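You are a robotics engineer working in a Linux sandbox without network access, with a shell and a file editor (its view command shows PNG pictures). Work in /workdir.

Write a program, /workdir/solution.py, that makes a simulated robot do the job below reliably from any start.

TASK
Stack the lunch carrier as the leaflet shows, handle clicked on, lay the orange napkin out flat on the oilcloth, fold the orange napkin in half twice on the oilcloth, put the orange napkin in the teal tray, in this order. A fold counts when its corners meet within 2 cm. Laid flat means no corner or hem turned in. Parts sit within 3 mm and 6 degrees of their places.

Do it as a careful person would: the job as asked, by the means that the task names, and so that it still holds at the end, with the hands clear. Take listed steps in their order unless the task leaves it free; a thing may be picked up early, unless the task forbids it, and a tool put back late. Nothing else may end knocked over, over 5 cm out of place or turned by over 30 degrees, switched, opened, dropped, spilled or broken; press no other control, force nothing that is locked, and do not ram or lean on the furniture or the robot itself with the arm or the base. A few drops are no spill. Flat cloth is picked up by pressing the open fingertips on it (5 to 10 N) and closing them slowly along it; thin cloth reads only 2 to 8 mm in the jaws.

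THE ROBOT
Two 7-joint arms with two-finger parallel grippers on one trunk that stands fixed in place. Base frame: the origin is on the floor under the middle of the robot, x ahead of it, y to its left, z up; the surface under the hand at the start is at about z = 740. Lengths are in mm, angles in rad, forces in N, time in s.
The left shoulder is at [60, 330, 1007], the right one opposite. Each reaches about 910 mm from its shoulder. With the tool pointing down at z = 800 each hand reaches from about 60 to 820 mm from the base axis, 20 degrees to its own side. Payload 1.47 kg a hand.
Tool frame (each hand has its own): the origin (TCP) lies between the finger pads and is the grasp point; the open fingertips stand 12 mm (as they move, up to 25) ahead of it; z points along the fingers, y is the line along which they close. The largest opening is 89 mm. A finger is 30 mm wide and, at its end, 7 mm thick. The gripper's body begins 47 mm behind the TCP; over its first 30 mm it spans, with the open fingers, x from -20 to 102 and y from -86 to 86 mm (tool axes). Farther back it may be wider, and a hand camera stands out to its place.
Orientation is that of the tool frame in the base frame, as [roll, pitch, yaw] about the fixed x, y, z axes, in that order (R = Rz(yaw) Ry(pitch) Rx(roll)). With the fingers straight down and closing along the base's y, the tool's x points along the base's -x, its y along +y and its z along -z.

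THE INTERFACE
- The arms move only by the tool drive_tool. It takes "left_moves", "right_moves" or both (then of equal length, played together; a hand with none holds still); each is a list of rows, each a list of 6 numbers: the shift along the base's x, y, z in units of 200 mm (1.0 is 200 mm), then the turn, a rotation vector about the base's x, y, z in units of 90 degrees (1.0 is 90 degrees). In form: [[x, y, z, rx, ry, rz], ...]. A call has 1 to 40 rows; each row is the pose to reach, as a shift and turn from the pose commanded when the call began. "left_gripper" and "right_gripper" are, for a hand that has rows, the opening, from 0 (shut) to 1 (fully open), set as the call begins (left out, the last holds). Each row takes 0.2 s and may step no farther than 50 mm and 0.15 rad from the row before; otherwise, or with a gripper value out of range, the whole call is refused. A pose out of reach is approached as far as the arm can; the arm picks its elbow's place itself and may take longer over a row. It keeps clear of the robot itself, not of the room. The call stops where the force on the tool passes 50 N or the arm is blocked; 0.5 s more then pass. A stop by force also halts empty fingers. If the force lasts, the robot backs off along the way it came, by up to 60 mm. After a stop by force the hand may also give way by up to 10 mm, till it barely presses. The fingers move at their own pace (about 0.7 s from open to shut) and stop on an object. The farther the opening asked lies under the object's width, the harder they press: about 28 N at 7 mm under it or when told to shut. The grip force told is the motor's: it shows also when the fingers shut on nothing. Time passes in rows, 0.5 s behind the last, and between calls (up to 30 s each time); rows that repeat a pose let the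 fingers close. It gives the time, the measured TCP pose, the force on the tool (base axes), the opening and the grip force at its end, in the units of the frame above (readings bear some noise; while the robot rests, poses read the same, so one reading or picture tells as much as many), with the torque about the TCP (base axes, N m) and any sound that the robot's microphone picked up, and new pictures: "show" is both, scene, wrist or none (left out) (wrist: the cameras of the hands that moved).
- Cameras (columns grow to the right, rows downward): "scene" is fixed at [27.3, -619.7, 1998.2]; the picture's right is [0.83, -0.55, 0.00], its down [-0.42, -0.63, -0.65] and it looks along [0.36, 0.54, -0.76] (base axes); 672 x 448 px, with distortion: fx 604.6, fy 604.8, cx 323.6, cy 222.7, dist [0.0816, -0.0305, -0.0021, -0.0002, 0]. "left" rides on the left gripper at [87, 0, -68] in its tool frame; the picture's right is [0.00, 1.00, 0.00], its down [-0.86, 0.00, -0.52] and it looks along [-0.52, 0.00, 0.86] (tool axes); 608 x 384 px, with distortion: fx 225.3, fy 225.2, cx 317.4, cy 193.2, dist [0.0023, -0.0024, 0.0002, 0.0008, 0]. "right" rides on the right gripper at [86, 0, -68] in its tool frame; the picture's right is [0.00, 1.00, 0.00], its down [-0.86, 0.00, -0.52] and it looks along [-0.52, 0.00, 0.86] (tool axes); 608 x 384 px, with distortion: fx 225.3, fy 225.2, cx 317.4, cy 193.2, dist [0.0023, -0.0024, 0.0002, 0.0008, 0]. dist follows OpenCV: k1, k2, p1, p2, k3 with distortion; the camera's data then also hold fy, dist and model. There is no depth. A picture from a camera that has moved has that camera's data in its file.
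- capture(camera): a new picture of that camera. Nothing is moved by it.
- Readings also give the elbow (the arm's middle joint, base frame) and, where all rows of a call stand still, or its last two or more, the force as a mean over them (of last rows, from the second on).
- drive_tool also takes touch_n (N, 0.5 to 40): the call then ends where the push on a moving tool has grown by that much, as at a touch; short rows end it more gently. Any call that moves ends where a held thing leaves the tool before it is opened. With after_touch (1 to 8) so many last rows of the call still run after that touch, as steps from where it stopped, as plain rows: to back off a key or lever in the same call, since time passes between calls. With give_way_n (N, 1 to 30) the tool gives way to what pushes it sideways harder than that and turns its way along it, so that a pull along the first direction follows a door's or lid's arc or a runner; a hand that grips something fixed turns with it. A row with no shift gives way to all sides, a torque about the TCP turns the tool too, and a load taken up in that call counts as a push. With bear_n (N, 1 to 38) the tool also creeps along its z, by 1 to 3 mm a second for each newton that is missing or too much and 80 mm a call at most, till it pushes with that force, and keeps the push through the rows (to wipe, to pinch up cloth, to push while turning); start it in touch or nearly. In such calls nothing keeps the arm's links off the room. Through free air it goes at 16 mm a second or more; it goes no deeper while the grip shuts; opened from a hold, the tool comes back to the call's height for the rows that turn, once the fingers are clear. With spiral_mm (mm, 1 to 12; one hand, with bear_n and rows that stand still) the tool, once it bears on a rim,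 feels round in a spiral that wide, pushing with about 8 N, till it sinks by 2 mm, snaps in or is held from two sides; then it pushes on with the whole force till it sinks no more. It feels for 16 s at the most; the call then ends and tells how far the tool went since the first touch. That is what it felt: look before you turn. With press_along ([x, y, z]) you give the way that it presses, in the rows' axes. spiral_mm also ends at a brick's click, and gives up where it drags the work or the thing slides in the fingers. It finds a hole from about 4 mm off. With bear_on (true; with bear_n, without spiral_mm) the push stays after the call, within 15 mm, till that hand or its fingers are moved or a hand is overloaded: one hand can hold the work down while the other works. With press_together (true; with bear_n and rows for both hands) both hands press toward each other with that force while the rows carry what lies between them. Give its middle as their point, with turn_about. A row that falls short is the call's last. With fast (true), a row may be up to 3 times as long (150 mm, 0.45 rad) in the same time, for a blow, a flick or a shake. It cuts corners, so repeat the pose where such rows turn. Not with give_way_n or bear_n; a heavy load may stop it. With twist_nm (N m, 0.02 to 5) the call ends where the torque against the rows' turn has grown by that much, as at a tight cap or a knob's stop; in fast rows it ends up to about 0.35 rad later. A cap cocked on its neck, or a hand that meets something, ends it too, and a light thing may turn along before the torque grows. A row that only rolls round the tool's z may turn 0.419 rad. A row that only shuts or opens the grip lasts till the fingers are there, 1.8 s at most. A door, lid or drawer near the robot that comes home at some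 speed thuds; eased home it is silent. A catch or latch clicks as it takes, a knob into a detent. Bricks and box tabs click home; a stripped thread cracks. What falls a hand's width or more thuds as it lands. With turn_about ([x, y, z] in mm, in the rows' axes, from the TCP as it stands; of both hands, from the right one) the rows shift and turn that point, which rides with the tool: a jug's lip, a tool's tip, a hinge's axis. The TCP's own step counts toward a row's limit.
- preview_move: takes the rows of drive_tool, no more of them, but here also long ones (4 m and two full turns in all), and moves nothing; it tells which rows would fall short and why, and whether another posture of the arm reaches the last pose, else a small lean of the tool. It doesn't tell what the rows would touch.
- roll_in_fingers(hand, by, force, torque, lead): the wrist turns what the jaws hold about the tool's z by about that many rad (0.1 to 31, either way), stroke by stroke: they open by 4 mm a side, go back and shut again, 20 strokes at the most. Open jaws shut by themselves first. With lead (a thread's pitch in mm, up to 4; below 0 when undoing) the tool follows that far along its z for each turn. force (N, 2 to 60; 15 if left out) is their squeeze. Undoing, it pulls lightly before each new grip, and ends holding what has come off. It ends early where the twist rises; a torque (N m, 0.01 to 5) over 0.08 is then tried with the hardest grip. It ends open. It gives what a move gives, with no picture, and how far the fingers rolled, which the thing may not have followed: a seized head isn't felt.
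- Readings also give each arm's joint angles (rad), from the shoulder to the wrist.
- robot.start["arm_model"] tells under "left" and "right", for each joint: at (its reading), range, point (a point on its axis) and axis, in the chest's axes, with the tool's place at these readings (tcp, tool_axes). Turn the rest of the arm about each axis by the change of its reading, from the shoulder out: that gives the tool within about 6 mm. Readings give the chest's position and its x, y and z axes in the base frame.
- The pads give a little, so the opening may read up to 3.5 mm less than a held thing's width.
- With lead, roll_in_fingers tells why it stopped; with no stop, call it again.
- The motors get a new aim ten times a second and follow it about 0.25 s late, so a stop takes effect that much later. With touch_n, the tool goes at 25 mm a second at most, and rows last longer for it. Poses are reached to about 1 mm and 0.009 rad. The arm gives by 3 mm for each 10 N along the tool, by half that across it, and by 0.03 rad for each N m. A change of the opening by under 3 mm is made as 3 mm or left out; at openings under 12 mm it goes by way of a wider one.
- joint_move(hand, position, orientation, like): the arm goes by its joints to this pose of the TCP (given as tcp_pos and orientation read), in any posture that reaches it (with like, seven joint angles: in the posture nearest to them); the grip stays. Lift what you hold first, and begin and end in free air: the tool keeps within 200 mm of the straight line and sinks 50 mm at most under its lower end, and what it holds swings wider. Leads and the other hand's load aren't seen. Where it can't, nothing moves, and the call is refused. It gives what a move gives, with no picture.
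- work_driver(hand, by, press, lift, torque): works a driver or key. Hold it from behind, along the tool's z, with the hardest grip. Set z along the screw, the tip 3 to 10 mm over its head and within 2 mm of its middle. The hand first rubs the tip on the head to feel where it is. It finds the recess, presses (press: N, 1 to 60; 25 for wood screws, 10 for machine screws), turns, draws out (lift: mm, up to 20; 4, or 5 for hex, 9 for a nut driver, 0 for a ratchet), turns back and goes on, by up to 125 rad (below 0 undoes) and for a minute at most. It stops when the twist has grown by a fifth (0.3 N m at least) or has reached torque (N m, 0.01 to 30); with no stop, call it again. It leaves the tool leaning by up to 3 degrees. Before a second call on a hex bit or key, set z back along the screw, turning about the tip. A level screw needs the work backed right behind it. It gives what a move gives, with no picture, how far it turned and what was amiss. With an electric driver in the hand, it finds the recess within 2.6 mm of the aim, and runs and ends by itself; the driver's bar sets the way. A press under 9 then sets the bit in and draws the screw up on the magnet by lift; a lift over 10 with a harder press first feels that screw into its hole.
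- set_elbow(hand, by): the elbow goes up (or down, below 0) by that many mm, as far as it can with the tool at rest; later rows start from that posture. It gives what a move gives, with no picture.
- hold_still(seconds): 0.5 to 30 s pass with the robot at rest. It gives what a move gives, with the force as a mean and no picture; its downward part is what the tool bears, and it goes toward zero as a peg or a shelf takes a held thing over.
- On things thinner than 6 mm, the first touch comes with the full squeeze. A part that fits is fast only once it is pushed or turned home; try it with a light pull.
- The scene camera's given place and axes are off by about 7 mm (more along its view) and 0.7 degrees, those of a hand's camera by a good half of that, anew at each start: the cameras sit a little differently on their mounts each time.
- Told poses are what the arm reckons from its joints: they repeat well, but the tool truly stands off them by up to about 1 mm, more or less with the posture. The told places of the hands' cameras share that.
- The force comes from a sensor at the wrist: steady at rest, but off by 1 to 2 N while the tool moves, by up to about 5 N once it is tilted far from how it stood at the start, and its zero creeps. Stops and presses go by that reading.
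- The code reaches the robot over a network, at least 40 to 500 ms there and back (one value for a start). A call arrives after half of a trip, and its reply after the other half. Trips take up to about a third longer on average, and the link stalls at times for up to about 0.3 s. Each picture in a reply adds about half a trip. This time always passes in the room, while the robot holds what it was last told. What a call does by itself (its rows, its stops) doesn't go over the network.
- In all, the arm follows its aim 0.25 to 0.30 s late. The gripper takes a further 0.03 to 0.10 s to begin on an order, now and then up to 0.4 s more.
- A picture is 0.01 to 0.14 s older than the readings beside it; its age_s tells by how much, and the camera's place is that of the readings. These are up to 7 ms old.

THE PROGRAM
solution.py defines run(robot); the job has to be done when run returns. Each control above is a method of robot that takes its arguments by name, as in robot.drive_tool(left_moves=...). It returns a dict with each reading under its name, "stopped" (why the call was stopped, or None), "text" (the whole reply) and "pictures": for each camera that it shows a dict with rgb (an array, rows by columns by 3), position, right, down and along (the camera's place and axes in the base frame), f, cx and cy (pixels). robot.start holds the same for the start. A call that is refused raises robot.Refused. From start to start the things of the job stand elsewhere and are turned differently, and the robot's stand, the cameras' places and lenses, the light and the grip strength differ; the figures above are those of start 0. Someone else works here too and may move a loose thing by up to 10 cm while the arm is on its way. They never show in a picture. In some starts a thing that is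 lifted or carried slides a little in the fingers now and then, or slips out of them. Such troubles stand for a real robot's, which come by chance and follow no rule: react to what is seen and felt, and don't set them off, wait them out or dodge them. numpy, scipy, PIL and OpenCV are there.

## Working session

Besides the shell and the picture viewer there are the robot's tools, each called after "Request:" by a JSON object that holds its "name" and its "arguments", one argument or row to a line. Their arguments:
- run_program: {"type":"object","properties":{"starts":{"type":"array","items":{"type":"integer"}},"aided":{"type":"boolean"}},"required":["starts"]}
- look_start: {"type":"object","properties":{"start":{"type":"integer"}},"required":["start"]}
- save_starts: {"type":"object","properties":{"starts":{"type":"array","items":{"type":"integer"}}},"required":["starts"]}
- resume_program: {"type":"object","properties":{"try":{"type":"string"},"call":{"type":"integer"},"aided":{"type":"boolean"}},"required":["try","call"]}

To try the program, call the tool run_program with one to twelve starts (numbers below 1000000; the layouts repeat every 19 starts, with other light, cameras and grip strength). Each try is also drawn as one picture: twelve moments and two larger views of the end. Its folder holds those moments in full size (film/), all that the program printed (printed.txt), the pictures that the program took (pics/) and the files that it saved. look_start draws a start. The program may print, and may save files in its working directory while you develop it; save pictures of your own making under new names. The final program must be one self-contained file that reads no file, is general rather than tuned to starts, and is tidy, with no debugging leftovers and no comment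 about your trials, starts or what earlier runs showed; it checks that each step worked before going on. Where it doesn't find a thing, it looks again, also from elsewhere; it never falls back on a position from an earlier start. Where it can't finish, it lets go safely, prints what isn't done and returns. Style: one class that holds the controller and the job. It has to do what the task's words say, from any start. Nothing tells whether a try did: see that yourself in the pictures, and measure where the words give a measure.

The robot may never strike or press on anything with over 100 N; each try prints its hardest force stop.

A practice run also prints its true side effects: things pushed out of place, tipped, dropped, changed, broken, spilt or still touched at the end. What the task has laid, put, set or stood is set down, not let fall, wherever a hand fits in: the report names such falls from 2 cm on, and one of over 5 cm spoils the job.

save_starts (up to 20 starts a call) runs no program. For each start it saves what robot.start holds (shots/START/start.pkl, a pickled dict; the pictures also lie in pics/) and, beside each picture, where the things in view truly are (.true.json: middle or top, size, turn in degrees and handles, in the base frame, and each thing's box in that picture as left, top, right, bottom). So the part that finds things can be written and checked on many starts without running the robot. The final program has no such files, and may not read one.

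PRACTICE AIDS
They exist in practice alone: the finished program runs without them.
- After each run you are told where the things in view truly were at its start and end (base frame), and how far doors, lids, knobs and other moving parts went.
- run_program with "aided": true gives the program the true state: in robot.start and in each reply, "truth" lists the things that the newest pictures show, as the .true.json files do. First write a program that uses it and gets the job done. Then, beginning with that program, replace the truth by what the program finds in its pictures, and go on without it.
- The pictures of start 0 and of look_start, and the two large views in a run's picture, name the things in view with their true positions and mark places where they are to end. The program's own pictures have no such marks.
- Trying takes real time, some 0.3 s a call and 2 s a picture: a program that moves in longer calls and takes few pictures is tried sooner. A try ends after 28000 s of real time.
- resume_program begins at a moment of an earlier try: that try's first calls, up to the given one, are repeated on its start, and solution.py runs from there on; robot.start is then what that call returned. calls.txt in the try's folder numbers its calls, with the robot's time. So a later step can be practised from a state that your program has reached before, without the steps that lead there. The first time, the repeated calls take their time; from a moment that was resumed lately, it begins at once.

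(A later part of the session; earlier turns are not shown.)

```bash
cd /workdir && cat src/60_cloth.py dev.py build.py off.py; cat lg; ls exp* e*.py 2>/dev/null
```

```text
    # ---------------------------------------------------------------- seeing the napkin

    def on_oilcloth(self, points, margin=0.0):
        return (abs(apply(inverse(self.oilcloth), points)[..., :2]) < OILCLOTH_HALF - margin).all(-1)

    def cloth_in(self, view, z=TABLE + 2):
        """The napkin in a picture, as a mask over a level, with its outline; None if it isn't there."""
        spots, colours, seen = self.top_view(view, z)
        red, blue, _ = self.tints(colours)
        seen &= spots[..., 0] > TABLE_EDGE - 4
        # This mix of tints is the same on the napkin's orange and on its pale stripes, and lower on the table.
        plaid = 0.39 * np.exp(red) + 0.61 * np.exp(blue)
        wood = seen & (red > 0.08) & (red < 0.36) & (blue > -0.62) & (blue < -0.28)
        if not wood.any():
            return None
        plaid -= np.median(plaid[wood])
        orange = ndimage.binary_opening(seen & (plaid > 0.03) & (plaid < 0.2) & (red > np.median(red[wood]) + 0.21))
        if orange.sum() < 200:
            return None
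        apart = 2 * ndimage.distance_transform_edt(~orange)
        bare = seen & (apart > 20) & self.on_oilcloth(spots, 2)
        nearest = tuple(ndimage.distance_transform_edt(~bare, return_distances=False, return_indices=True))
        ground = np.minimum(ndimage.median_filter(plaid, 9)[nearest], 0) * self.on_oilcloth(spots, 2)
        mask = seen & (apart < 24) & (plaid < 0.25) & (orange | (plaid > (ground + np.median(plaid[orange])) / 2))
        mask = ndimage.binary_opening(ndimage.binary_fill_holes(ndimage.binary_closing(mask)), np.ones((5, 5)))
        for blob in self.blobs(mask, 1000):
            if 0.12 < orange[blob].mean() < 0.8:
                blob = ndimage.binary_fill_holes(ndimage.binary_dilation(blob, mask=plaid > ground / 2 + 0.04))
                border = max(cv2.findContours(blob.astype(np.uint8), cv2.RETR_EXTERNAL, cv2.CHAIN_APPROX_NONE)[0], key=len)
                hidden = ndimage.binary_dilation(blob, iterations=3) & ~seen & (spots[..., 0] > TABLE_EDGE)
                return SimpleNamespace(spots=spots, mask=blob, red=red, whole=not hidden.any(),
                                       outline=spots[border[:, 0, 1], border[:, 0, 0]])
        return None

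    def cover(self, cloth, points):
        """How much of each of these points the napkin covers, from 0 to 1."""
        return self.pick(cloth.mask.astype(np.float32), (points - cloth.spots[0, 0])[..., 1::-1] / 2)

    @staticmethod
    def bends(cloth, reach=36):
        """For each point of the outline: the angle that the cloth fills there, and the way into it."""
        offsets = grid(*[np.arange(-reach, reach + 1, 2)] * 2, 0)
        disc = (norm(offsets) <= reach) & (norm(offsets) > reach / 3)
        cells = tuple(np.round((cloth.outline - cloth.spots[0, 0]) / 2).astype(int).T[:2])
        sums = [cv2.filter2D(cloth.mask.astype(np.float32), -1, disc * weight, borderType=cv2.BORDER_CONSTANT)[cells]
                for weight in (360 / disc.sum(), *np.moveaxis(offsets, -1, 0))]
        return sums[0], unit(np.column_stack(sums[1:]))

    @staticmethod
    def squares(cloth):
        """The plaid's orange squares that show about whole, as (middle, heading of a side, area)."""
        def blur(values, sigma):
            return ndimage.gaussian_filter(values * cloth.mask, sigma)

        rise = cloth.red - blur(cloth.red, 9) / np.maximum(blur(1.0, 9), 1e-3)
        along_x, along_y = np.gradient(cloth.red)
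        grain = blur((along_x + 1j * along_y) ** 4 / (along_x ** 2 + along_y ** 2 + 1e-4), 4)
        labels, count = ndimage.label(ndimage.binary_opening(cloth.mask & (rise > 0), np.ones((3, 3))))
        found = []
        for label in range(1, count + 1):
            own = labels == label
            points, angle = cloth.spots[own], np.degrees(np.angle(grain[own].sum())) / 4
            sides = np.sqrt(12) * (points @ turn(UP, angle)).std(0)[:2]
            if 14 < sides.min() and sides.max() < 34 and 4 * len(points) > 330:
                found.append((points.mean(0), angle, 4.0 * len(points)))
        return found

    def facets(self, cloth):
        """Stretches of unbroken plaid, the largest first: each maps (column, row) to a square."""
        left, facets = sorted(self.squares(cloth), key=lambda square: abs(square[2] - SQUARE ** 2)), []
        while left:
            facet, queue = {(0, 0): left.pop(0)}, [(0, 0)]
            for i, k in queue:
                middle, angle, _ = facet[i, k]
                for quarter, key in enumerate(((i + 1, k), (i, k + 1), (i - 1, k), (i, k - 1))):
                    for n, (other, own, area) in enumerate(left):
                        change = wrap(own - angle, 90)
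                        along, across = ((other - middle) @ turn(UP, angle + change / 2 + 90 * quarter))[:2]
                        if key not in facet and abs(change) < 20 and 24 < along < 47 and abs(across) < 9:
                            facet[key] = other, angle + change, area
                            queue.append(key)
                            del left[n]
                            break
            facets.append(facet)
        return sorted(facets, key=len, reverse=True)

    def margin(self, cloth, square, quarter):
        """How far a straight edge of the napkin runs from a square's middle on one side; nan if none is near."""
        out, side = turn(UP, square[1] + 90 * quarter).T[:2]
        depths = self.cover(cloth, square[0] + grid(np.arange(0.5, 40), (-8, 0, 8), 0) @ [out, side, UP]).sum(0)
        return depths.mean() if np.ptp(depths) < 6 and 10 < depths.mean() < 30 else np.nan

    def follow(self, cloth, point, along, inward):
        """The point up to which the napkin's edge runs on straight from a point of it."""
        line = point + np.arange(0, 240, 3)[:, None] * along
        straight = (self.cover(cloth, line + 8 * inward) > 0.5) & (self.cover(cloth, line - 10 * inward) < 0.5)
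        return line[max(int(np.cumprod(straight).sum()), 1) - 1] + 1.5 * along

    def hems(self, cloth):
        """The edges of the napkin that run along its plaid; a fold may look like one.

        Each has points with the cloth to their left, their distances from the first one, the share of it that has
        a hem's margin, and how many of its ends are corners.
        """
        hems = []
        for facet, quarter in product(self.facets(cloth), range(4)):
            rows = {}
            for key, square in facet.items():
                margin = self.margin(cloth, square, quarter)
                if margin > 0:
                    out = toward(square[1] + 90 * quarter)
                    rows.setdefault(key[quarter % 2], []).append((square[0] + margin * out, out, margin))
            for row in (row for row in rows.values() if len(row) > 1):
                along = np.cross(UP, unit(sum(out for _, out, _ in row)))
                points = np.array(sorted((point for point, _, _ in row), key=lambda point: point @ along))
                ends = []
                for near, sense in ((points[:3][::-1], 1), (points[-3:], -1)):
                    way = unit(near[-1] - near[0])
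                    ends.append(self.follow(cloth, near[-1], way, sense * np.cross(way, UP)))
                points = np.vstack([ends[0], points, ends[1]])
                marks = np.r_[0, np.cumsum(norm(np.diff(points, axis=0)))]
                true = (abs(vec(*(margin for _, _, margin in row))[:, None] - HEM_MARGINS) < 3.5).sum(0).max()
                hems.append(SimpleNamespace(points=points, marks=marks, along=along, true=min(true * PLAID_PITCH / marks[-1], 1)))
        for hem in hems:
            hem.corners = [any(abs(hem.along @ other.along) < 0.4 and norm(hem.points[end] - other.points[-1 - end]) < 36
                               for other in hems) for end in (0, -1)]
        return hems

    def sheet(self, cloth):
        """The napkin as a whole sheet, if all of its plaid shows; else None.

        It has the squares' middles, the margins of its last and first row and column, and its flaw: by how much
        its worst hem, corner or pair of squares falls short.
        """
        facet = next(iter(self.facets(cloth)), {})
        if len(facet) != SQUARES ** 2 or (np.ptp(list(facet), axis=0) != SQUARES - 1).any():
            return None
        keys = np.array(sorted(facet)).reshape(SQUARES, SQUARES, 2)
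        middles = np.array([[facet[tuple(key)][0] for key in row] for row in keys])
        seen = np.nan_to_num([[self.margin(cloth, facet[tuple(key)], quarter) for key in side]
                              for quarter, side in enumerate((keys[-1], keys[:, -1], keys[0], keys[:, 0]))])
        margins = HEM_MARGINS[(np.median(seen, 1) > np.roll(np.median(seen, 1), 2)).astype(int)]
        flaws = [(margins[:, None] - seen).max()]
        flaws += [PLAID_PITCH - norm(np.diff(middles, axis=axis)).min() - 2 for axis in (0, 1)]
        for quarter in range(4):
            block = np.rot90(middles, -quarter)[-2:, -2:]
            outs = unit(block[1, 1] - block[(0, 1), (1, 0)])
            corner = block[1, 1] + margins[[quarter, (quarter + 1) % 4]] @ outs
            flaws.append(38 - self.cover(cloth, corner - np.outer(np.arange(-9.5, 40), unit(outs.sum(0)))).sum())
        return SimpleNamespace(middles=middles, margins=margins, flaw=max(flaws))

# ======================================================== development hooks
import pickle, time, traceback
np.set_printoptions(precision=1, suppress=True, linewidth=170)
class Dev(LunchJob):
    count = 0
    def __init__(self, robot):
        super().__init__(robot); self.logf = open('log.txt', 'w'); self.T = {}; self.calls = 0; self.tag = ''
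        self.note_truth(robot.start)
        if MEM:
            import base64
            m, st = pickle.loads(base64.b64decode(MEM)); vars(self).update(m); self.state = {**st, **robot.start}; self.count = 0
    def note_truth(self, r):
        self.T.update({t['name']: t for t in r.get('truth') or []})
    def log(self, *a):
        print(f"[{self.state['time_s']:.0f}]", *a, file=self.logf, flush=True)
    def memory(self):
        return {k: v for k, v in vars(self).items() if k not in ('robot', 'state', 'logf')}
    def look(self, hand):
        r = self.robot.capture(camera=hand); self.note_truth(r); pic = r['pictures'][hand]
        who = '/'.join(f.name for f in traceback.extract_stack()[-4:-1])
        pickle.dump(dict(pic=pic, hand=hand, who=who, memory=self.memory(), truth=r.get('truth'), state={k: v for k, v in self.state.items() if k not in ('pictures', 'text', 'truth')}), open(f'shot_{self.count:03d}.pkl', 'wb'))
        self.log(f'LOOK {self.count:03d}', hand, who); self.count += 1
        return self.make_view(hand, pic)
    def scene(self):
        r = self.robot.capture(camera='scene'); self.note_truth(r); return r
    def drive(self, **a):
        s = super().drive(**a); t = self.state
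        who = '/'.join([f.name for f in traceback.extract_stack()[:-1] if f.name not in ('move', 'move_both', 'go', 'drive')][-2:])
        for h in (LEFT, RIGHT):
            if h + '_moves' in a:
                self.log(who, h[0], len(a[h + '_moves']), self.pose(h)[0], 'F', self.force(h), 'gap', self.gap(h), {k: v for k, v in a.items() if not k.endswith(('moves', 'gripper'))} or '', 'STOP ' + s.split('hand):')[-1][:60] if s else '', 'j', np.array(t[h + '_joint angles']))
        extra = [l for l in t['text'].splitlines() if not l.startswith(('time_s', 'left_', 'right_', 'chest', 'left joints allow', 'right joints allow', 'stopped in row'))]
        if extra: self.log('   text:', ' | '.join(extra)[:400])
        return s
    def gauge(self, hand, views, freedom=IN_PINCH):
        h = self.held[hand]; old = h.pose
        try: super().gauge(hand, views, freedom)
        finally:
            d = chain(inverse(old), h.pose); self.log('   gauge', h.name, d[0], np.degrees(Rotation.from_matrix(d[1]).as_rotvec()), 'support %.2f' % self.support(views, chain(self.pose(hand), h.pose), SHAPES[h.name], 2))
    def spot(self, name, view):
        ok = super().spot(name, view); p = self.parts.get(name)
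        self.log('   spot', name, ok, *((p[0], '%.1f' % heading(p[1][:, 0]), p[1][:, 2]) if ok else ()))
        return ok
    def tell(self, *names):
        for n in names:
            t = self.T.get(n); print(n, t and (t.get('centre'), t.get('yaw'), t.get('tilt'), t.get('foot_top_z')))
    def track(self, name, view, *a):
        ok = super().track(name, view, *a); p = self.parts[name]; v = self.past_load(view); o = self.shape_of(name)
        self.log('   track', name, ok, p[0], '%.1f' % heading(p[1][:, 0]), 'support %.2f seen %d/%d' % (self.support([v], p, o), self.trace(v, p, o)[3].sum(), len(o.edges)))
        return ok
    def guard(self, *steps):
        try:
            for step in steps: step()
        except RuntimeError as e:
            print('FAIL', e); self.log('FAIL', e)
    def nap(self, tag='', hand=None, say=True):
        if hand: self.look(hand)
        else: self.scene()
        t = self.T['orange napkin']; c = np.array(t['own_corners'])
        line = f"{tag} {c.astype(int).tolist()} open {t['lies_open']} top {t['top_z']:.0f} gaps {self.gap(LEFT)} {self.gap(RIGHT)}".replace(', ', ',')
        self.log('NAP', line)
        if say: print(line)
        return c
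    def cheat(self):
        self.scene(); self.oilcloth = vec(*self.T['oilcloth']['top']), np.eye(3)
    def props(self):
        """obstacles from the truth, as if the carrier were finished"""
        self.scene()
        for n, t in ((CARRIER, 'lunch carrier'), (RED, 'red lunch pot'), (YELLOW, 'yellow lunch pot')):
            self.parts[n] = at_height(self.T[t]['centre'], TABLE), turn(UP, self.T[t]['yaw'] + 180)
        self.stack = [CARRIER, RED, YELLOW, LID, HANDLE, SPOON]
    note = ''; kind = ''
    def rub(self, slides, start, stop, force):
        super().rub(slides, start, stop, force)
        if stop == 0: self.note += ''.join(f" {h[0]}{self.gap(h)}/{np.degrees(np.arcsin(norm(self.tilt(self.pose(h))))):.0f}" for h in slides)
    def record(self, tag):
        self.scene(); t = self.T['orange napkin']; c = np.array(t['own_corners'])
        self.log('REC', tag, '|', self.kind, '|', self.note, '| open', t['lies_open'], 'top %.0f' % t['top_z'], 'sides', norm(c - np.roll(c, -1, 0)).astype(int).tolist(), '| shot', self.count)
    def attempt(self, step):
        try: return step()
        except (RuntimeError, self.robot.Refused) as e:
            self.note += ' !' + str(e)[:60]; self.log('TROUBLE', e)
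            if self.loud: print('Trouble', e)
    loud = True
    def gaps_between(self, tag):
        self.scene(); t = self.T['orange napkin']; c = np.array(t['own_corners'])
        d = sorted(int(norm(a - b)) for a, b in combinations(c, 2))
        line = f"{tag} {self.note} d {d} top {t['top_z']:.0f} open {t['lies_open']} {(c - self.oilcloth[0]).astype(int).tolist()}".replace(', ', ',')
        self.log('FOLD', line); self.note = ''; return line
import glob,sys,pickle,base64
s=''.join(open(f).read() for f in sorted(glob.glob('src/*.py')))
open('job.py','w').write(s)
mem='MEM=None\n'
if len(sys.argv)>2:
    run,n=sys.argv[2],int(sys.argv[3]); sh=pickle.load(open(f'runs/{run}/shot_{n:03d}.pkl','rb'))
    mem='MEM=%r\n'%base64.b64encode(pickle.dumps((sh['memory'],sh['state'])))
    t=sh['state']['time_s']; print([l.strip() for l in open(f'runs/{run}/calls.txt') if 'capture' in l and 0<=float(l.split()[1])-t<3], sh['who'])
if len(sys.argv)>1: s+='\n'+open('dev.py').read()+mem+open(sys.argv[1]).read()
open('solution.py','w').write(s)
from tl import *
import subprocess,types,glob as G
open('job.py','w').write(''.join(open(f).read() for f in sorted(G.glob('src/*.py'))))
from job import *
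np.set_printoptions(precision=2,suppress=True,linewidth=170)
def J(): return LunchJob(types.SimpleNamespace(start={}))
def VW(j,s,h):
    j.state.update(s['state']); return j.make_view(h,s['pic'])
def img(v): return np.ascontiguousarray(v.image[:,:,::-1]).clip(0,255).astype(np.uint8)
def calib(run):
    j=J(); si=[]
    for n in 'calL0 calL1 calL2 calR0 calR1 calR2 survey car red yel'.split():
        v=VW(j,S(run,n),LEFT if 'L' in n else RIGHT); r=j.camera_from_dots(v)
        if r: si.append((v,*r))
    j.solve_mounts(si); j.si=si; return j
import os
def cal(run):
    f=f'tmp/cal_{run}.pkl'
    if not os.path.exists(f):
        j=calib(run); pickle.dump((j.mount,j.oilcloth),open(f,'wb'))
    j=J(); j.mount,j.oilcloth=pickle.load(open(f,'rb')); return j
def over(j,v,pose,sh,half=90,k=3,centre=None,span=1.5):
    _,px,n,seen=j.trace(v,pose,sh); h=j.edge_hits(v,pose,sh,span)
    u=j.project(v,apply(pose,sh.edges[:,:3].mean(0)) if centre is None else centre); u=np.clip(u,0,[608,384]); x0,y0=int(u[0])-half,int(u[1])-half
    im=cv2.copyMakeBorder(img(v),300,300,300,300,0)[y0+300:y0+300+2*half,x0+300:x0+300+2*half]
    im=cv2.resize(im,None,fx=k,fy=k,interpolation=cv2.INTER_CUBIC)
    for p,s,w in zip((px-[x0,y0]+.5)*k-.5,seen,h.weight):
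        if s: cv2.circle(im,(int(round(p[0])),int(round(p[1]))),1,(0,255,0) if w>.5 else (255,0,255),-1)
    return im
RUNS=[f'007_start{k}' for k in (4,8,12,13,15,16,25,28)]
def TR(run): return pickle.load(open(f'runs/{run}/truth.pkl','rb'))
def L(run,n):
    s=pickle.load(open(glob.glob(f'runs/{run}{"" if "_" in run else "*"}/shot_{n:03d}.pkl')[0],'rb')); j=J(); vars(j).update(s['memory']); j.state.update(s['state']); j.shot=s
    return j,j.make_view(s['hand'],s['pic'])
def film(run,ns,cols=3,scale=1,**k):
    ims=[]
    for n in ns:
        j,v=L(run,n); im=bgr(j.shot['pic']); cv2.putText(im,f"{n} {v.hand[0]} {j.shot['who'][-40:]}",(5,378),0,0.5,(0,0,255),1); ims.append(im)
    mont(ims,cols,scale=scale,**k)
def top(j,v,x=(280,800),y=(-60,660),outline=True,truth=True,z=TABLE+2):
    spots,col,seen=j.top_view(v,z)
    a=np.ascontiguousarray(col[...,::-1].clip(0,255).astype(np.uint8))
    c=j.cloth_in(v) if outline else None
    if c:
        for p in c.outline[::2]: a[int((p[0]-280)/2),int((p[1]+460)/2)]=(255,0,0)
    a=np.ascontiguousarray(a[(x[0]-280)//2:(x[1]-280)//2,(y[0]+460)//2:(y[1]+460)//2][::-1,::-1])
    t={t['name']:t for t in j.shot.get('truth') or []}.get('orange napkin')
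    if truth and t:
        for k,p in enumerate(t['own_corners']):
            u=(int((y[1]-p[1])/2),int((x[1]-p[0])/2)); cv2.circle(a,u,3,(0,255,0),1); cv2.putText(a,str(k),(u[0]+3,u[1]-3),0,0.4,(0,80,0),1)
    return a
def shots(run,key=''):
    out=[]
    for f in sorted(glob.glob(f'runs/{run}/shot_*.pkl')):
        if key in pickle.load(open(f,'rb'))['who']: out.append(int(f[-7:-4]))
    return out
def tops(runs,key,cols=None,scale=1,skip=0,**k):
    rows=[[top(*L(r,n),**k) for n in shots(r,key)[skip:]] for r in runs]
    w=cols or max(map(len,rows)); ims=[]
    for row in rows: ims+=row+[np.zeros((1,1,3),np.uint8)]*(-len(row)%w)
    mont(ims,w,scale=scale)
def crops(run,ns,cols=4,box=(170,130,440,330),scale=1.6):
    ims=[]
    for n in ns:
        j,v=L(run,n); im=np.ascontiguousarray(bgr(j.shot['pic'])[box[1]:box[3],box[0]:box[2]]); cv2.putText(im,f"{n}{v.hand[0]}",(3,12),0,0.4,(255,0,0),1); ims.append(im)
    mont(ims,cols,scale=scale)
def scenes(run,ns=None,cols=3,box=(130,60,400,330),scale=2):
    fs=sorted(glob.glob(f'runs/{run}/pics/*scene.png')); fs=fs if ns is None else [fs[n] for n in ns]
    mont([cv2.imread(f)[box[1]:box[3],box[0]:box[2]] for f in fs],cols,scale=scale)
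def parse(j,v,x=(280,780),y=(20,560),k=1.5,z=TABLE+2,label=''):
    sp=grid(np.arange(x[1],x[0],-2/k),np.arange(y[1],y[0],-2/k),z); col,_=j.colours(v,sp); a=np.ascontiguousarray(col[...,::-1].clip(0,255).astype(np.uint8))
    P=lambda p:(int(round((y[1]-p[1])*k/2)),int(round((x[1]-p[0])*k/2)))
    c=j.cloth_in(v,z)
    if c:
        for p in c.outline[::2]: cv2.circle(a,P(p),0,(255,0,0))
        for n,f in enumerate(j.facets(c)):
            for (i,m),s in f.items():
                cv2.circle(a,P(s[0]),2,(0,0,0),-1)
                for key in ((i+1,m),(i,m+1)):
                    if key in f: cv2.line(a,P(s[0]),P(f[key][0]),[(0,0,0),(160,0,0),(0,120,0),(160,0,160)][n%4])
        for h in j.hems(c):
            cv2.polylines(a,[np.array([P(p) for p in h.points])],False,(255,0,255) if h.true>0.7 else (0,0,255),2 if h.true>0.4 else 1)
            for e,ok in zip((0,-1),h.corners):
                if ok: cv2.circle(a,P(h.points[e]),5,(255,0,255),1)
    t={t['name']:t for t in j.shot.get('truth') or []}.get('orange napkin')
    for n,p in enumerate(t['own_corners'] if t else []): cv2.circle(a,P(p),2,(0,255,0) if p[2]<743 else (255,255,0),-1)
    cv2.putText(a,label+('' if c and c.whole else ' cut'),(3,12),0,0.45,(255,255,255),1)
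    return a
def seq(runs,key='see_napkin',cols=9,k=0.8,skip=0,upto=99,x=(280,760),y=(-210,330)):
    ims=[]
    for r in runs:
        ns=shots(r,key); ns=[n for n in ns if n+1 not in ns or L(r,n+1)[0].state['time_s']-L(r,n)[0].state['time_s']>15][skip:upto]; row=[]
        for n in ns:
            j,v=L(r,n); oy=j.oilcloth[0][1]; ox=j.oilcloth[0][0]-540; a=parse(j,v,x=(x[0]+ox,x[1]+ox),y=(oy+y[0],oy+y[1]),k=k,label=f'{r[9:]}:{n} {getattr(j,"kind","")[:5]}'); row.append(a)
        ims+=row+[np.zeros((1,1,3),np.uint8)]*(-len(row)%cols)
    mont(ims,cols)
def zoom(items,cols=4,k=2.6,x=(-215,185),y=(-160,220),over=False):
    ims=[]
    for r,n in items:
        j,v=L(r,n); O=j.oilcloth[0]; xx=(O[0]+x[0],O[0]+x[1]); yy=(O[1]+y[0],O[1]+y[1])
        if over: ims.append(parse(j,v,x=xx,y=yy,k=k,label=f'{r}:{n}')); continue
        v.image=j.shot['pic']['rgb'].astype(np.float32)
        sp=grid(np.arange(xx[1],xx[0],-2/k),np.arange(yy[1],yy[0],-2/k),TABLE+2); col,_=j.colours(v,sp); a=np.ascontiguousarray((1.25*col[...,::-1]).clip(0,255).astype(np.uint8))
        t={t['name']:t for t in j.shot.get('truth') or []}.get('orange napkin')
        for p in t['own_corners'] if t else []: cv2.circle(a,(int((yy[1]-p[1])*k/2),int((xx[1]-p[0])*k/2)),2,(0,255,0) if p[2]<742 else (255,255,0),-1)
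        cv2.putText(a,f'{r}:{n} {getattr(j,"kind","")} {getattr(j,"note","")}',(3,12),0,0.45,(255,255,255),1); ims.append(a)
    mont(ims,cols)
def recs(run):
    out=[]
    for l in open(f'runs/{run}/log.txt'):
        if ' REC ' in l:
            p=[x.strip() for x in l.split(' REC ')[1].split('|')]; out.append(dict(run=run,tag=p[0],kind=p[1],note=p[2],open=float(p[3].split()[1]),shot=int(p[4].split()[1])))
    return out
def after(r):
    """the last picture of the look that follows a record"""
    n=r['shot']; t=L(r['run'],n)[0].state['time_s']
    while os.path.exists(f"runs/{r['run']}/shot_{n+1:03d}.pkl") and L(r['run'],n+1)[0].state['time_s']-t<9: n+=1
    return n
def tiles(rs,cols=6,k=1.6,x=(-235,175),y=(-165,225),name='tmp/a.png'):
    ims=[]
    for r in rs:
        if r is None: ims.append(np.zeros((1,1,3),np.uint8)); continue
        j,v=L(r['run'],after(r)); O=j.oilcloth[0]; xx=(O[0]+x[0],O[0]+x[1]); yy=(O[1]+y[0],O[1]+y[1])
        v.image=j.shot['pic']['rgb'].astype(np.float32)
        sp=grid(np.arange(xx[1],xx[0],-2/k),np.arange(yy[1],yy[0],-2/k),TABLE+2); col,_=j.colours(v,sp); col*=150/np.percentile(col[...,0],80); a=np.ascontiguousarray((1.15*col[...,::-1]).clip(0,255).astype(np.uint8))
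        t={t['name']:t for t in j.shot.get('truth') or []}.get('orange napkin')
        for p in t['own_corners'] if t else []: cv2.circle(a,(int((yy[1]-p[1])*k/2),int((xx[1]-p[0])*k/2)),2,(0,255,0) if p[2]<742 else (255,255,0),-1)
        cv2.putText(a,f"{r['run'][9:]}:{r['tag']} {r['open']} {r['kind'][-12:]} {r['note'][:18]}",(2,11),0,0.38,(255,255,255),1); ims.append(a)
    mont(ims,cols)
def allrecs(n): return [r for d in sorted(glob.glob(f'runs/{n}_*')) for r in recs(d[5:])]
#!/bin/bash
# lg run from to
grep -v "text: \(left\|right\) joints allow a turn about the tool's z of: \[[-0-9., ]*\]\( | right joints.*\]\)\?$" runs/$1/log.txt | awk -v a=${2:-0} -v b=${3:-99999} '{t=substr($1,2)+0} t>=a&&t<=b' | sed -e 's/  */ /g' -e 's/\[ /[/g' $( [ -z "$J" ] && echo '-e s/.j.\[[^]]*\]$//' ) | cut -c1-${W:-200}
e1.py
exp.py
exp.py
exp_base.py
exp_base.py
```

```bash
cd /workdir && cat src/10_motion.py src/50_carrier.py; cat exp.py; cat exp_base.py
```

```text
    # ---------------------------------------------------------------- moving the arms

    def pose(self, hand):
        return (vec(*self.state[hand + "_tcp_pos"]),
                Rotation.from_euler("xyz", self.state[hand + "_orientation"]).as_matrix())

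    def gap(self, hand):
        return self.state[hand + "_finger_gap"]

    def force(self, hand):
        return vec(*self.state[hand + "_ft_force"])

    @staticmethod
    def tip_length(gap):
        """How far the fingertips stand ahead of the TCP at this opening."""
        return np.sqrt(55.0 ** 2 - (gap / 2 - 9) ** 2) - 30

    @staticmethod
    def lean_and_twist(rotation):
        """Split a tool rotation into a lean from straight down (rotation vector) and a twist, in rad."""
        axis = np.cross(-UP, rotation[:, 2])
        lean = unit(axis) * np.arctan2(norm(axis), -rotation[2, 2])
        rest = Rotation.from_rotvec(-lean).as_matrix() @ rotation @ DOWN
        return lean, np.arctan2(rest[1, 0], rest[0, 0])

    @staticmethod
    def wrist(hand, pose):
        """Where the forearm ends when the tool has this pose."""
        along = pose[1][:, 2]
        flange = pose[0] - TOOL_LENGTH * along
        back = SHOULDER[hand] - flange
        return flange + WRIST_OFFSET * unit(back - (back @ along) * along)

    def spare_reach(self, hand, pose):
        return ARM_LENGTH - norm(self.wrist(hand, pose) - SHOULDER[hand])

    def spare_twist(self, hand, pose):
        """Roughly how many degrees the last joint stays from its stops at this pose."""
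        twist = np.degrees(self.lean_and_twist(pose[1])[1])
        return abs(wrap(twist - heading(pose[0] - SHOULDER[hand])))

    def tracks(self, goals, step, other_way=False):
        """Cut the hands' lists of poses into rows, turning each wrist the way that its last joint should allow."""
        legs = {}
        for hand, poses in goals.items():
            position, rotation = self.pose(hand)
            lean, twist = self.lean_and_twist(rotation)
            last_joint = self.state[hand + "_joint angles"][6] * (1 if hand == RIGHT else -1)
            middle = twist + last_joint - np.radians(heading(position - SHOULDER[hand]))
            legs[hand] = [np.r_[position, lean, twist]]
            for position, rotation in poses:
                lean, new = self.lean_and_twist(rotation)
                near = twist + wrap(new - twist, 2 * np.pi)
                centre = middle + np.radians(heading(position - SHOULDER[hand]))
                if abs(near - twist) > 0.3:
                    near = centre + wrap(new - centre, 2 * np.pi)
                    near -= other_way * 2 * np.pi * np.sign(near - twist)
                twist = near
                legs[hand].append(np.r_[position, lean, twist])
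        rows = {hand: [] for hand in goals}
        for k in range(len(next(iter(goals.values())))):
            changes = {hand: leg[k + 1] - leg[k] for hand, leg in legs.items()}
            count = 1 + int(max(max(norm(d[:3]) / step, (norm(d[3:6]) + abs(d[6])) / max(0.13, step / 350))
                                for d in changes.values()))
            for hand, change in changes.items():
                for q in legs[hand][k] + np.arange(1, count + 1)[:, None] / count * change:
                    rotation = Rotation.from_rotvec(q[3:6]) * Rotation.from_rotvec(q[6] * UP)
                    rows[hand].append((q[:3], rotation.as_matrix() @ DOWN))
        return rows

    def commanded(self, hand):
        """The pose that the next rows will count from."""
        return self.aim[hand] if hand in self.aim and self.error(hand, self.aim[hand]) < 3 else self.pose(hand)

    def drive(self, **arguments):
        reply = self.robot.drive_tool(**arguments)
        self.state.update(reply)
        self.sound = str(reply.get("heard", ""))
        if reply["stopped"] or "bear_n" in arguments:
            self.aim.clear()
        return reply["stopped"]

    @staticmethod
    def as_rows(origin, track):
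        return np.array([np.r_[(p - origin[0]) / 200, Rotation.from_matrix(r @ origin[1].T).as_rotvec() / (np.pi / 2)]
                         for p, r in track])

    def can_follow(self, hand, poses, other_way=False):
        """Ask the robot whether an arm could follow these poses."""
        track = self.tracks({hand: poses}, 45, other_way)[hand]
        rows = self.as_rows(self.commanded(hand), track[::-(len(track) // 40 + 1)][::-1])
        try:
            return "every row is in reach" in self.robot.preview_move(**{hand + "_moves": rows.tolist()})["text"]
        except self.robot.Refused:
            return False

    def move_both(self, goals, gaps=None, step=45.0, rest=0, other_way=False, **options):
        """Lead the hands through their poses together; returns why the motion stopped early, or None."""
        tracks = {hand: rows + rows[-1:] * rest for hand, rows in self.tracks(goals, step, other_way).items()}
        origin = {hand: self.commanded(hand) for hand in goals}
        arguments = {hand + "_gripper": float(np.clip(gap / FULL_GAP, 0, 1)) for hand, gap in (gaps or {}).items()}
        while any(tracks.values()):
            rows = {hand: self.as_rows(origin[hand], track[:40]) for hand, track in tracks.items()}
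            count = min(int(np.cumprod(norm(r[:, 3:]) < 1.6).sum()) for r in rows.values())
            stopped = self.drive(**{hand + "_moves": r[:count].tolist() for hand, r in rows.items()},
                                 **arguments, **options)
            if stopped:
                return stopped
            origin = {hand: track[count - 1] for hand, track in tracks.items()}
            self.aim.update(origin)
            tracks = {hand: track[count:] for hand, track in tracks.items()}
        return None

    def move(self, hand, *poses, gap=None, **options):
        return self.move_both({hand: poses}, None if gap is None else {hand: gap}, **options)

    def shift(self, hand, by, **options):
        return self.move(hand, shifted(self.pose(hand), by), **options)

    def set_gap(self, hand, gap, rows=1, **options):
        return self.drive(**{hand + "_moves": [[0.0] * 6] * rows, hand + "_gripper": gap / FULL_GAP}, **options)

    def error(self, hand, pose):
        """Distance from a pose, with each degree counted as 2 mm."""
        here = self.pose(hand)
        return max(norm(here[0] - pose[0]), 2 * angle_between(here[1], pose[1]))

    def settle(self, hand, pose, tolerance=1.0):
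        """Close in on a pose in free air."""
        for _ in range(3):
            if self.error(hand, pose) < tolerance:
                break
            self.move(hand, pose, step=20, rest=1)

    def within_reach(self, hand, pose):
        """The pose, drawn toward the shoulder as far as the arm needs."""
        inward = unit(at_height(SHOULDER[hand] - pose[0], 0))
        for _ in range(60):
            if self.spare_reach(hand, pose) > 6:
                break
            pose = shifted(pose, 4 * inward)
        return pose

    def column(self, hand, pose, height):
        """Poses that rise from a pose to a height, as steeply as the arm's reach allows."""
        levels = np.linspace(pose[0][2], height, int(max(height - pose[0][2], 0) / 43) + 2)[1:]
        return [self.within_reach(hand, (at_height(pose[0], z), pose[1])) for z in levels if z > pose[0][2] + 1]

    def go(self, hand, *poses, **options):
        """Move through free air; anything that stops the arm is an error."""
        stopped = self.move(hand, *poses, **options)
        if stopped:
            raise RuntimeError(f"the {hand} arm was stopped: {stopped}")

    def travel(self, hand, pose, height=SAFE_HEIGHT, **options):
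        """Go to a pose by way of a height that clears everything on the table."""
        poses = self.column(hand, self.pose(hand), height) + self.column(hand, pose, height)[::-1] + [pose]
        turning = angle_between(pose[1], self.pose(hand)[1]) > 20
        other_way = turning and not self.can_follow(hand, poses) and self.can_follow(hand, poses, True)
        self.go(hand, *poses, rest=2, other_way=other_way, **options)
        if self.error(hand, pose) > 8:
            self.rearrange(hand, pose)

    def rearrange(self, hand, pose):
        """Let the arm take another posture for a pose in free air that it fell short of."""
        if min(pose[0][2], self.pose(hand)[0][2]) < TABLE + 110:
            raise RuntimeError(f"the {hand} arm is too low to take another posture")
        try:
            self.state.update(self.robot.joint_move(
                hand=hand, position=pose[0].tolist(), orientation=Rotation.from_matrix(pose[1]).as_euler("xyz").tolist()))
        except self.robot.Refused as reason:
            raise RuntimeError(f"the {hand} arm can't reach its goal: {reason}") from None

    def park(self, hand):
        side = np.sign(SHOULDER[hand][1])
        self.travel(hand, (vec(420, 480 * side, SAFE_HEIGHT + 20), facing(180)))

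    # ---------------------------------------------------------------- picking and placing

    def posts(self, without=None):
        """What stands on the table, as rows of x, y, radius and top of upright cylinders."""
        rows = []
        for name, pose in self.parts.items():
            if name == CARRIER:
                top = POT_HEIGHT + TIER * (self.tiers() - 1)
                own = [(0, 0, POT_RADIUS, top + 8 * (LID in self.stack)), (0, SOCKET_OFFSET, 10, SOCKET_HEIGHT)]
                own += [(x, 0, *size) for x in (ROD_OFFSET, -ROD_OFFSET) for size in ((3, ROD_HEIGHT), (15, top - 8))]
                own += [(x, 0, 12, HANDLE_FOOT + 30) for x in range(-68, 69, 17)] * (HANDLE in self.stack)
                own += [(0, SOCKET_OFFSET, 24, 160)] * (SPOON in self.stack)
            elif name in (RED, YELLOW):
                own = [(x, 0, 14, 46) for x in (ROD_OFFSET, -ROD_OFFSET)]
                own += [(0, 0, POT_RADIUS, POT_HEIGHT)] * (name != without)
            else:
                continue
            rows += [(*apply(pose, (x, y, 0))[:2], radius, TABLE + top) for x, y, radius, top in own]
        return np.array(rows)

    @staticmethod
    def room(points, posts):
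        """Least distance between points and the posts."""
        points = points[:, None]
        return np.maximum(norm(points[..., :2] - posts[:, :2]) - posts[:, 2], points[..., 2] - posts[:, 3]).min()

    def clearance(self, pose, gap, posts):
        """Least distance between the gripper at a pose and the posts."""
        return self.room(apply(pose, self.hand_model(gap)[1]), posts)

    def ease(self, hand, pose):
        """How comfortably an arm takes a pose; below zero it can't."""
        return min(self.spare_reach(hand, pose) / 2, (self.spare_twist(hand, pose) - 10) / 2)

    def clear_for(self, hand):
        """Park the other hand if it is over the work."""
        other = OTHER[hand]
        if self.pose(other)[0][1] * np.sign(SHOULDER[other][1]) < 450:
            self.park(other)

    def take(self, name, choose, gap, widths):
        """Pick a part up with the grasp that choose offers; returns the hand that holds it."""
        self.search(name)
        for _ in range(5):
            hand, planned = choose(None)
            self.clear_for(hand)
            above = self.within_reach(hand, shifted(planned, 110 * UP))
            self.travel(hand, above, gap=gap)
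            view = self.look(hand)
            if not (self.track(name, view, 0.75) or self.spot(name, view)):
                self.search(name, hand)
                continue
            for neighbour in set(self.parts) & {CARRIER, RED, YELLOW} - {name}:
                self.notice(neighbour, view)
            grasp = choose((hand, planned))[1]
            if norm(grasp[0] - planned[0]) < 12 and angle_between(grasp[1], planned[1]) < 10:
                break
        else:
            raise RuntimeError(f"the {name} doesn't stay put")
        self.go(hand, self.within_reach(hand, shifted(grasp, 70 * UP)), shifted(grasp, 30 * UP), step=25, rest=1)
        if self.move(hand, grasp, touch_n=6, rest=1) and self.error(hand, grasp) > 4:
            raise RuntimeError(f"the fingers met something over the {name}")
        self.set_gap(hand, 0, 2)
        if not widths[0] < self.gap(hand) < widths[1]:
            self.set_gap(hand, gap, 2)
            raise RuntimeError(f"the fingers didn't close on the {name}")
        found = self.parts.pop(name)
        self.held[hand] = SimpleNamespace(name=name, pose=chain(inverse(self.pose(hand)), found), origin=found, gap=gap)
        self.go(hand, shifted(self.pose(hand), 15 * UP), step=8)
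        return hand

    def best_grasp(self, name, candidates, gap, planned):
        """Of (grasp, pose at the carrier, merit), the one with most room and reach; a planned one is kept to."""
        posts, options = self.posts(name), []
        for grasp, over, merit in candidates:
            room = self.clearance(grasp, gap, posts) - 2
            for hand in planned[:1] if planned else OTHER:
                ease = max(self.ease(hand, pose) for pose in over)
                margin = min(room, self.ease(hand, grasp), ease, 10)
                bonus = merit + (hand == RIGHT) + min(ease, 40) / 20
                if planned:
                    bonus -= angle_between(grasp[1], planned[1][1]) / 2
                options.append((margin + bonus, margin, hand, grasp))
        _, margin, hand, grasp = max(options, key=lambda option: option[0])
        if margin < -1 and not planned:
            raise RuntimeError(f"no hand can get at the {name}")
        return hand, grasp

    def gauge(self, hand, views, freedom=IN_PINCH):
        """Measure how the hand's load sits in the fingers."""
        held = self.held[hand]
        outline, best = SHAPES[held.name], (0, None)
        for spans in ((4, 3, 2), (8, 5, 3, 2), (20, 14, 9, 5, 3, 2)):
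            pose = self.fit_shape(views, chain(self.pose(hand), held.pose), outline, freedom, spans)
            support = self.support(views, pose, outline, 1.5)
            if support > best[0] + 0.05:
                best = support, pose
        if best[0] < 0.5:
            raise RuntimeError(f"the {held.name} isn't in the fingers as it should be")
        held.pose = chain(inverse(self.pose(hand)), best[1])

    def tool_for(self, hand, pose):
        """The tool pose that brings the hand's load to a pose."""
        return chain(pose, inverse(self.held[hand].pose))

    def let_go(self, hand):
        """Open the fingers and draw them back off the load."""
        self.set_gap(hand, self.held[hand].gap, 2)
        self.held[hand] = None
        pose = self.pose(hand)
        self.go(hand, *(self.within_reach(hand, shifted(pose, -back * pose[1][:, 2])) for back in (20, 40, 60)))

    def put_back(self, hand):
        """Set the hand's load down where it came from, if it is still in the fingers."""
        held = self.held[hand]
        self.parts[held.name] = held.origin
        if self.gap(hand) > 0.5:
            self.clear_for(hand)
            self.travel(hand, self.tool_for(hand, shifted(held.origin, 60 * UP)))
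            self.lower(hand, shifted(held.origin, 40 * UP), held.origin)
            self.let_go(hand)
        self.held[hand] = None

    # ---------------------------------------------------------------- stacking the carrier

    def seat(self, height, angle=0.0):
        """The pose of a part whose foot is at a height over the carrier's, turned by an angle against it."""
        return chain(self.parts[CARRIER], (height * UP, turn(UP, angle)))

    def line_up(self, hand, freedom):
        """Hold the load over the carrier and measure both; returns the angle at which it is to go on."""
        for _ in range(3):
            overs = {angle: self.tool_for(hand, self.seat(ROD_HEIGHT + 12, angle)) for angle in (0, 180)}
            angle = max(overs, key=lambda a: min(self.ease(hand, shifted(overs[a], -20 * UP)), 25)
                        - angle_between(overs[a][1], self.pose(hand)[1]) / 90)
            self.travel(hand, self.within_reach(hand, overs[angle]))
            view = self.look(hand)
            self.gauge(hand, [view], freedom)
            if self.track(CARRIER, view, 0.5):
                return angle
            self.search(CARRIER, OTHER[hand])
            self.clear_for(hand)
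        raise RuntimeError("the carrier doesn't stay put")

    def lower(self, hand, start, end):
        """Lower the load from one pose toward another till it touches; returns how far above that it is then."""
        ready = self.tool_for(hand, start)
        if self.pose(hand)[0][2] > ready[0][2] + 20:
            self.go(hand, shifted(ready, 15 * UP), step=20)
        self.go(hand, ready, step=8, rest=2)
        self.settle(hand, ready)
        self.move(hand, self.tool_for(hand, shifted(end, -6 * UP)), touch_n=4, step=8)
        return self.height_over(hand, end)

    def height_over(self, hand, pose):
        return chain(self.pose(hand), self.held[hand].pose)[0][2] - pose[0][2]

    def feel_in(self, hand, end, radius):
        """Push the load, which has touched short of its end pose, on lightly; on a rim, let it feel its way."""
        for search in ({}, {"spiral_mm": radius}):
            if self.height_over(hand, end) > 3:
                self.drive(**{hand + "_moves": [[0.0] * 6] * 8}, bear_n=7, press_along=[0, 0, -1], **search)

    def put_on(self, hand, start, foot, freedom=IN_PINCH):
        """Lower the load onto the carrier from one height of its foot to another, and let go there."""
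        for _ in range(4):
            angle = self.line_up(hand, freedom)
            end = self.seat(foot, angle)
            if self.lower(hand, self.seat(start, angle), end) < 15:
                self.feel_in(hand, end, 3)
            if abs(self.height_over(hand, end)) <= 3:
                return self.let_go(hand)
        raise RuntimeError(f"the {self.held[hand].name} doesn't go down onto the carrier")

    def pot_grasp(self, name, planned):
        """A pinch on the pot's wall, best at right angles to its ears."""
        candidates = []
        for angle in np.arange(0, 360, 7.5):
            for side in (90, -90):
                local = 52.5 * toward(angle) + (POT_HEIGHT + 5) * UP, facing(angle + side)
                overs = [chain(self.seat(ROD_HEIGHT - 25, flip), local) for flip in (0, 180)]
                candidates.append((chain(self.parts[name], local), overs, 3 * abs(toward(angle)[1])))
        return self.best_grasp(name, candidates, POT_GAP, planned)

    def put_pot(self, name):
        hand = self.take(name, lambda planned: self.pot_grasp(name, planned), POT_GAP, (0.5, 10))
        self.put_on(hand, ROD_HEIGHT - 38, TIER * self.tiers())

    def lid_grasp(self, planned):
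        grasps = [(self.parts[LID][0] + 38.5 * UP, facing(yaw)) for yaw in range(0, 360, 10)]
        overs = [chain(self.seat(ROD_HEIGHT + 48), (0 * UP, facing(yaw))) for yaw in (0, 180)]
        candidates = [(grasp, overs, -angle_between(grasp[1], facing(160)) / 60) for grasp in grasps]
        return self.best_grasp(LID, candidates, 44, planned)

    def put_lid(self):
        hand = self.take(LID, self.lid_grasp, 44, (14, 26))
        held = self.held[hand]
        held.pose = held.pose[0], held.pose[1] @ turn(UP, heading(held.pose[1][0]))
        self.put_on(hand, 3 * TIER + 16, 3 * TIER, (2, 2, 2, 3, 3, 0.01))

    def handle_grasp(self, planned):
        """A standing handle is taken across its middle; a lying one beside it, to clear the lid's knob later."""
        pose, candidates = self.parts[HANDLE], []
        standing = pose[1][2, 2] > 0.7
        for offset in [0] if standing else (-34, 34):
            for flip in (0, 180):
                place = at_height(apply(pose, (offset, 0, 22)), TABLE + (34 if standing else 27))
                grasp = place, facing(heading(pose[1][:, 0]) + flip)
                overs = [chain(self.seat(ROD_HEIGHT, angle), chain(inverse(pose), grasp)) for angle in (0, 180)]
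                candidates.append((grasp, overs, -2 * np.sign(offset * grasp[1][:, 0] @ pose[1][:, 0])))
        return self.best_grasp(HANDLE, candidates, 34, planned)

    def put_handle(self):
        hand = self.take(HANDLE, self.handle_grasp, 30, (10, 22))
        self.put_on(hand, ROD_HEIGHT + 6, HANDLE_FOOT + 2, (3, 1, 2, 0.5, 4, 0.5))

    def click_handle(self):
        """Press on the handle with the shut fingers till its catch is heard."""
        self.search(CARRIER)
        for offset in (0, 45, -45):
            options = [(hand, chain(self.seat(HANDLE_FOOT + 30 + self.tip_length(0), angle), (offset * X, DOWN)))
                       for hand in OTHER for angle in (0, 180)]
            hand, top = max(options, key=lambda option: min(self.ease(*option), 20) + (option[0] == RIGHT)
                            - angle_between(option[1][1], self.pose(option[0])[1]) / 360)
            self.clear_for(hand)
            self.travel(hand, shifted(top, 15 * UP), gap=0)
            if not self.move(hand, shifted(top, -4 * UP), touch_n=5, step=5):
                raise RuntimeError("the handle isn't where it was seen")
            self.set_gap(hand, 0, 12, bear_n=36, press_along=[0, 0, -1])
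            self.clicked = "snap" in self.sound or "click" in self.sound
            self.go(hand, shifted(top, 30 * UP), step=15)
            if self.clicked:
                return
        raise RuntimeError("the handle doesn't click")

    def spoon_grasp(self, planned):
        """A pinch on the grip with the camera toward the bowl, leaning a little toward the carrier's free side."""
        pose = self.parts[SPOON]
        along = pose[1][:, 2]
        lean = 6 * np.sign(np.cross(UP, self.parts[CARRIER][0] - pose[0]) @ along)
        rotation = turn(along, lean) @ facing(heading(along) + 180)
        return RIGHT, (apply(pose, 40 * UP) - 21.5 * rotation[:, 2], rotation)

    def hand_over_spoon(self):
        """The right hand stands the spoon upright in the air, and the left one takes it by the bowl."""
        self.travel(RIGHT, shifted(SPOON_WATCH, (0, 90, 30)))
        self.gauge(RIGHT, [self.look(RIGHT)], (3, 3, 3, 4, 4, 0.01))
        spoon = chain(self.pose(RIGHT), self.held[RIGHT].pose)
        spoon = spoon[0], axes(spoon[1][:, 2], X)
        local = max(((145 * UP, facing(yaw)) for yaw in (180, 0)), key=lambda local: min(
            self.spare_twist(LEFT, chain(pose, local)) for pose in (spoon, self.spoon_seat(0))))
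        grasp = chain(spoon, local)
        self.travel(LEFT, shifted(grasp, 50 * UP), grasp[0][2] + 50, gap=40)
        self.go(LEFT, grasp, touch_n=4, rest=1)
        self.set_gap(LEFT, 0, 2)
        if self.gap(LEFT) < 0.5:
            raise RuntimeError("the left hand missed the spoon")
        rest = apply(self.oilcloth, (-110, -150, 6)), turn(X, -65) @ turn(UP, 90)
        self.held[LEFT] = SimpleNamespace(name=SPOON, pose=inverse(local), origin=rest, gap=18)
        self.set_gap(RIGHT, 50, 2)
        self.held[RIGHT] = None
        self.go(RIGHT, SPOON_WATCH, rest=2)

    def gauge_spoon(self):
        """Let both cameras measure how the spoon hangs from the left hand."""
        upright = SPOON_WATCH[0] + (0, 112, -10), np.eye(3)
        self.travel(LEFT, self.tool_for(LEFT, upright), 1110)
        if self.error(RIGHT, SPOON_WATCH) > 5:
            self.travel(RIGHT, SPOON_WATCH)
        self.gauge(LEFT, [self.look(LEFT), self.look(RIGHT)], (25, 25, 5, 12, 12, 0.01))
        self.park(RIGHT)

    def spoon_is_in(self):
        """Whether the left camera sees the green grip go into the socket's mouth."""
        points = apply(self.parts[CARRIER], [(0, SOCKET_OFFSET, SOCKET_HEIGHT + z) for z in (4, 10, -30, -37)])
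        red, _, _ = self.tints(self.colours(self.look(LEFT), points)[0])
        return list(red < -0.3) == [True, True, False, False]

    def spoon_seat(self, rise):
        return chain(self.parts[CARRIER], (vec(0, SOCKET_OFFSET, SPOON_FOOT + rise), np.eye(3)))

    def put_spoon(self):
        self.take(SPOON, self.spoon_grasp, 20, (6, 14))
        self.hand_over_spoon()
        for _ in range(4):
            self.gauge_spoon()
            over = self.tool_for(LEFT, self.spoon_seat(SOCKET_HEIGHT + 15))
            along = self.parts[CARRIER][1][:, 0]
            beside = shifted(over, 130 * along * np.sign(along @ (SHOULDER[LEFT] - over[0])))
            self.travel(LEFT, shifted(beside, 160 * UP), over[0][2] + 160)
            if not self.track(CARRIER, self.look(LEFT), 0.45):
                self.search(CARRIER)
                self.park(RIGHT)
                continue
            self.go(LEFT, beside, over, step=30, rest=2)
            self.track(CARRIER, self.look(LEFT), 0.45)
            if self.lower(LEFT, self.spoon_seat(SOCKET_HEIGHT + 3), self.spoon_seat(0)) > 10:
                self.feel_in(LEFT, self.spoon_seat(0), 5)
            if self.height_over(LEFT, self.spoon_seat(0)) < 15 and self.spoon_is_in():
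                return self.let_go(LEFT)
            self.go(LEFT, (at_height(self.pose(LEFT)[0], over[0][2]), over[1]), beside, step=30)
        raise RuntimeError("the spoon doesn't go into its socket")

    def sits(self, name):
        """Look whether a part is in its place on the carrier, and note it if so."""
        self.stack.append(name)
        places = self.around(CARRIER) + SEARCH_VIEWS * (name not in self.parts)
        if self.attempt(lambda: self.glance(CARRIER, RIGHT, places)):
            self.parts.pop(name, None)
        else:
            self.stack.pop()
        return name in self.stack

    def stack_carrier(self):
        for name in (CARRIER, YELLOW):
            self.search(name)
        for name, put in ((RED, lambda: self.put_pot(RED)), (YELLOW, lambda: self.put_pot(YELLOW)),
                          (LID, self.put_lid), (HANDLE, self.put_handle)):
            self.achieve(f"the {name} isn't on the carrier", put, lambda: self.sits(name))
        self.achieve("the handle isn't clicked on", self.click_handle, lambda: self.clicked)
        self.achieve("the spoon isn't in its socket", self.put_spoon, lambda: SPOON not in self.parts and self.spoon_is_in())

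def run(robot):
    j=Dev(robot); O=j.oilcloth[0]; j.edge=0; j.wide=60
    def main():
        c=j.see_napkin(); k=j.corners(c); j.note=''
        j.fold_second(k); print(j.gaps_between('f2'))
        c=j.see_napkin(); k=j.corners(c); print(norm(k-np.roll(k,1,0)))
    j.guard(main)

def tools(j):
    O=j.oilcloth[0]
    def release(hands,gap=50):
        j.move_both({h:[j.pose(h)] for h in hands},{h:gap for h in hands},rest=1)
        j.move_both({h:[j.within_reach(h,shifted(j.pose(h),z*UP)) for z in (30,110)] for h in hands})
    def grab(hand,p,R,gap=40,keep=None,steps=(28,16,0),height=950):
        j.travel(hand,j.within_reach(hand,j.fingertips(p+70*UP,R,gap)),height,gap=gap)
        j.go(hand,j.fingertips(p+14*UP,R,gap),gap=gap,step=30)
        j.move(hand,j.fingertips(at_height(p,TABLE-6),R,gap),touch_n=3,step=10)
        last=gap
        for g in (gap,*steps):
            d=np.zeros(3) if keep is None else keep*(last-g)/2/200
            j.drive(**{hand+'_moves':[[*d,0,0,0]]*2,hand+'_gripper':g/FULL_GAP},bear_n=6,press_along=[0,0,-1]); last=g
        print('grab',hand,p[:2],'lean %.0f'%np.degrees(np.arccos(-R[2,2])),'gap',j.gap(hand),'off',j.tips(hand)-p)
    def survey(tag):
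        j.travel(RIGHT,(vec(380,-150,1030),facing(270)))
        j.look_at(LEFT,O-135*X,1075,facing(180,17),gap=0); return j.nap(tag)*(1,1,0)+TABLE*UP
    def at(q,R): return q-24.3*R[:,2],R
    def go2(goals,**k):
        st=j.move_both(goals,**k); err=[round(j.error(h,goals[h][-1])) for h in goals]
        if st or max(err)>5: print('  short',err,st)
    return O,release,grab,survey,at,go2
```

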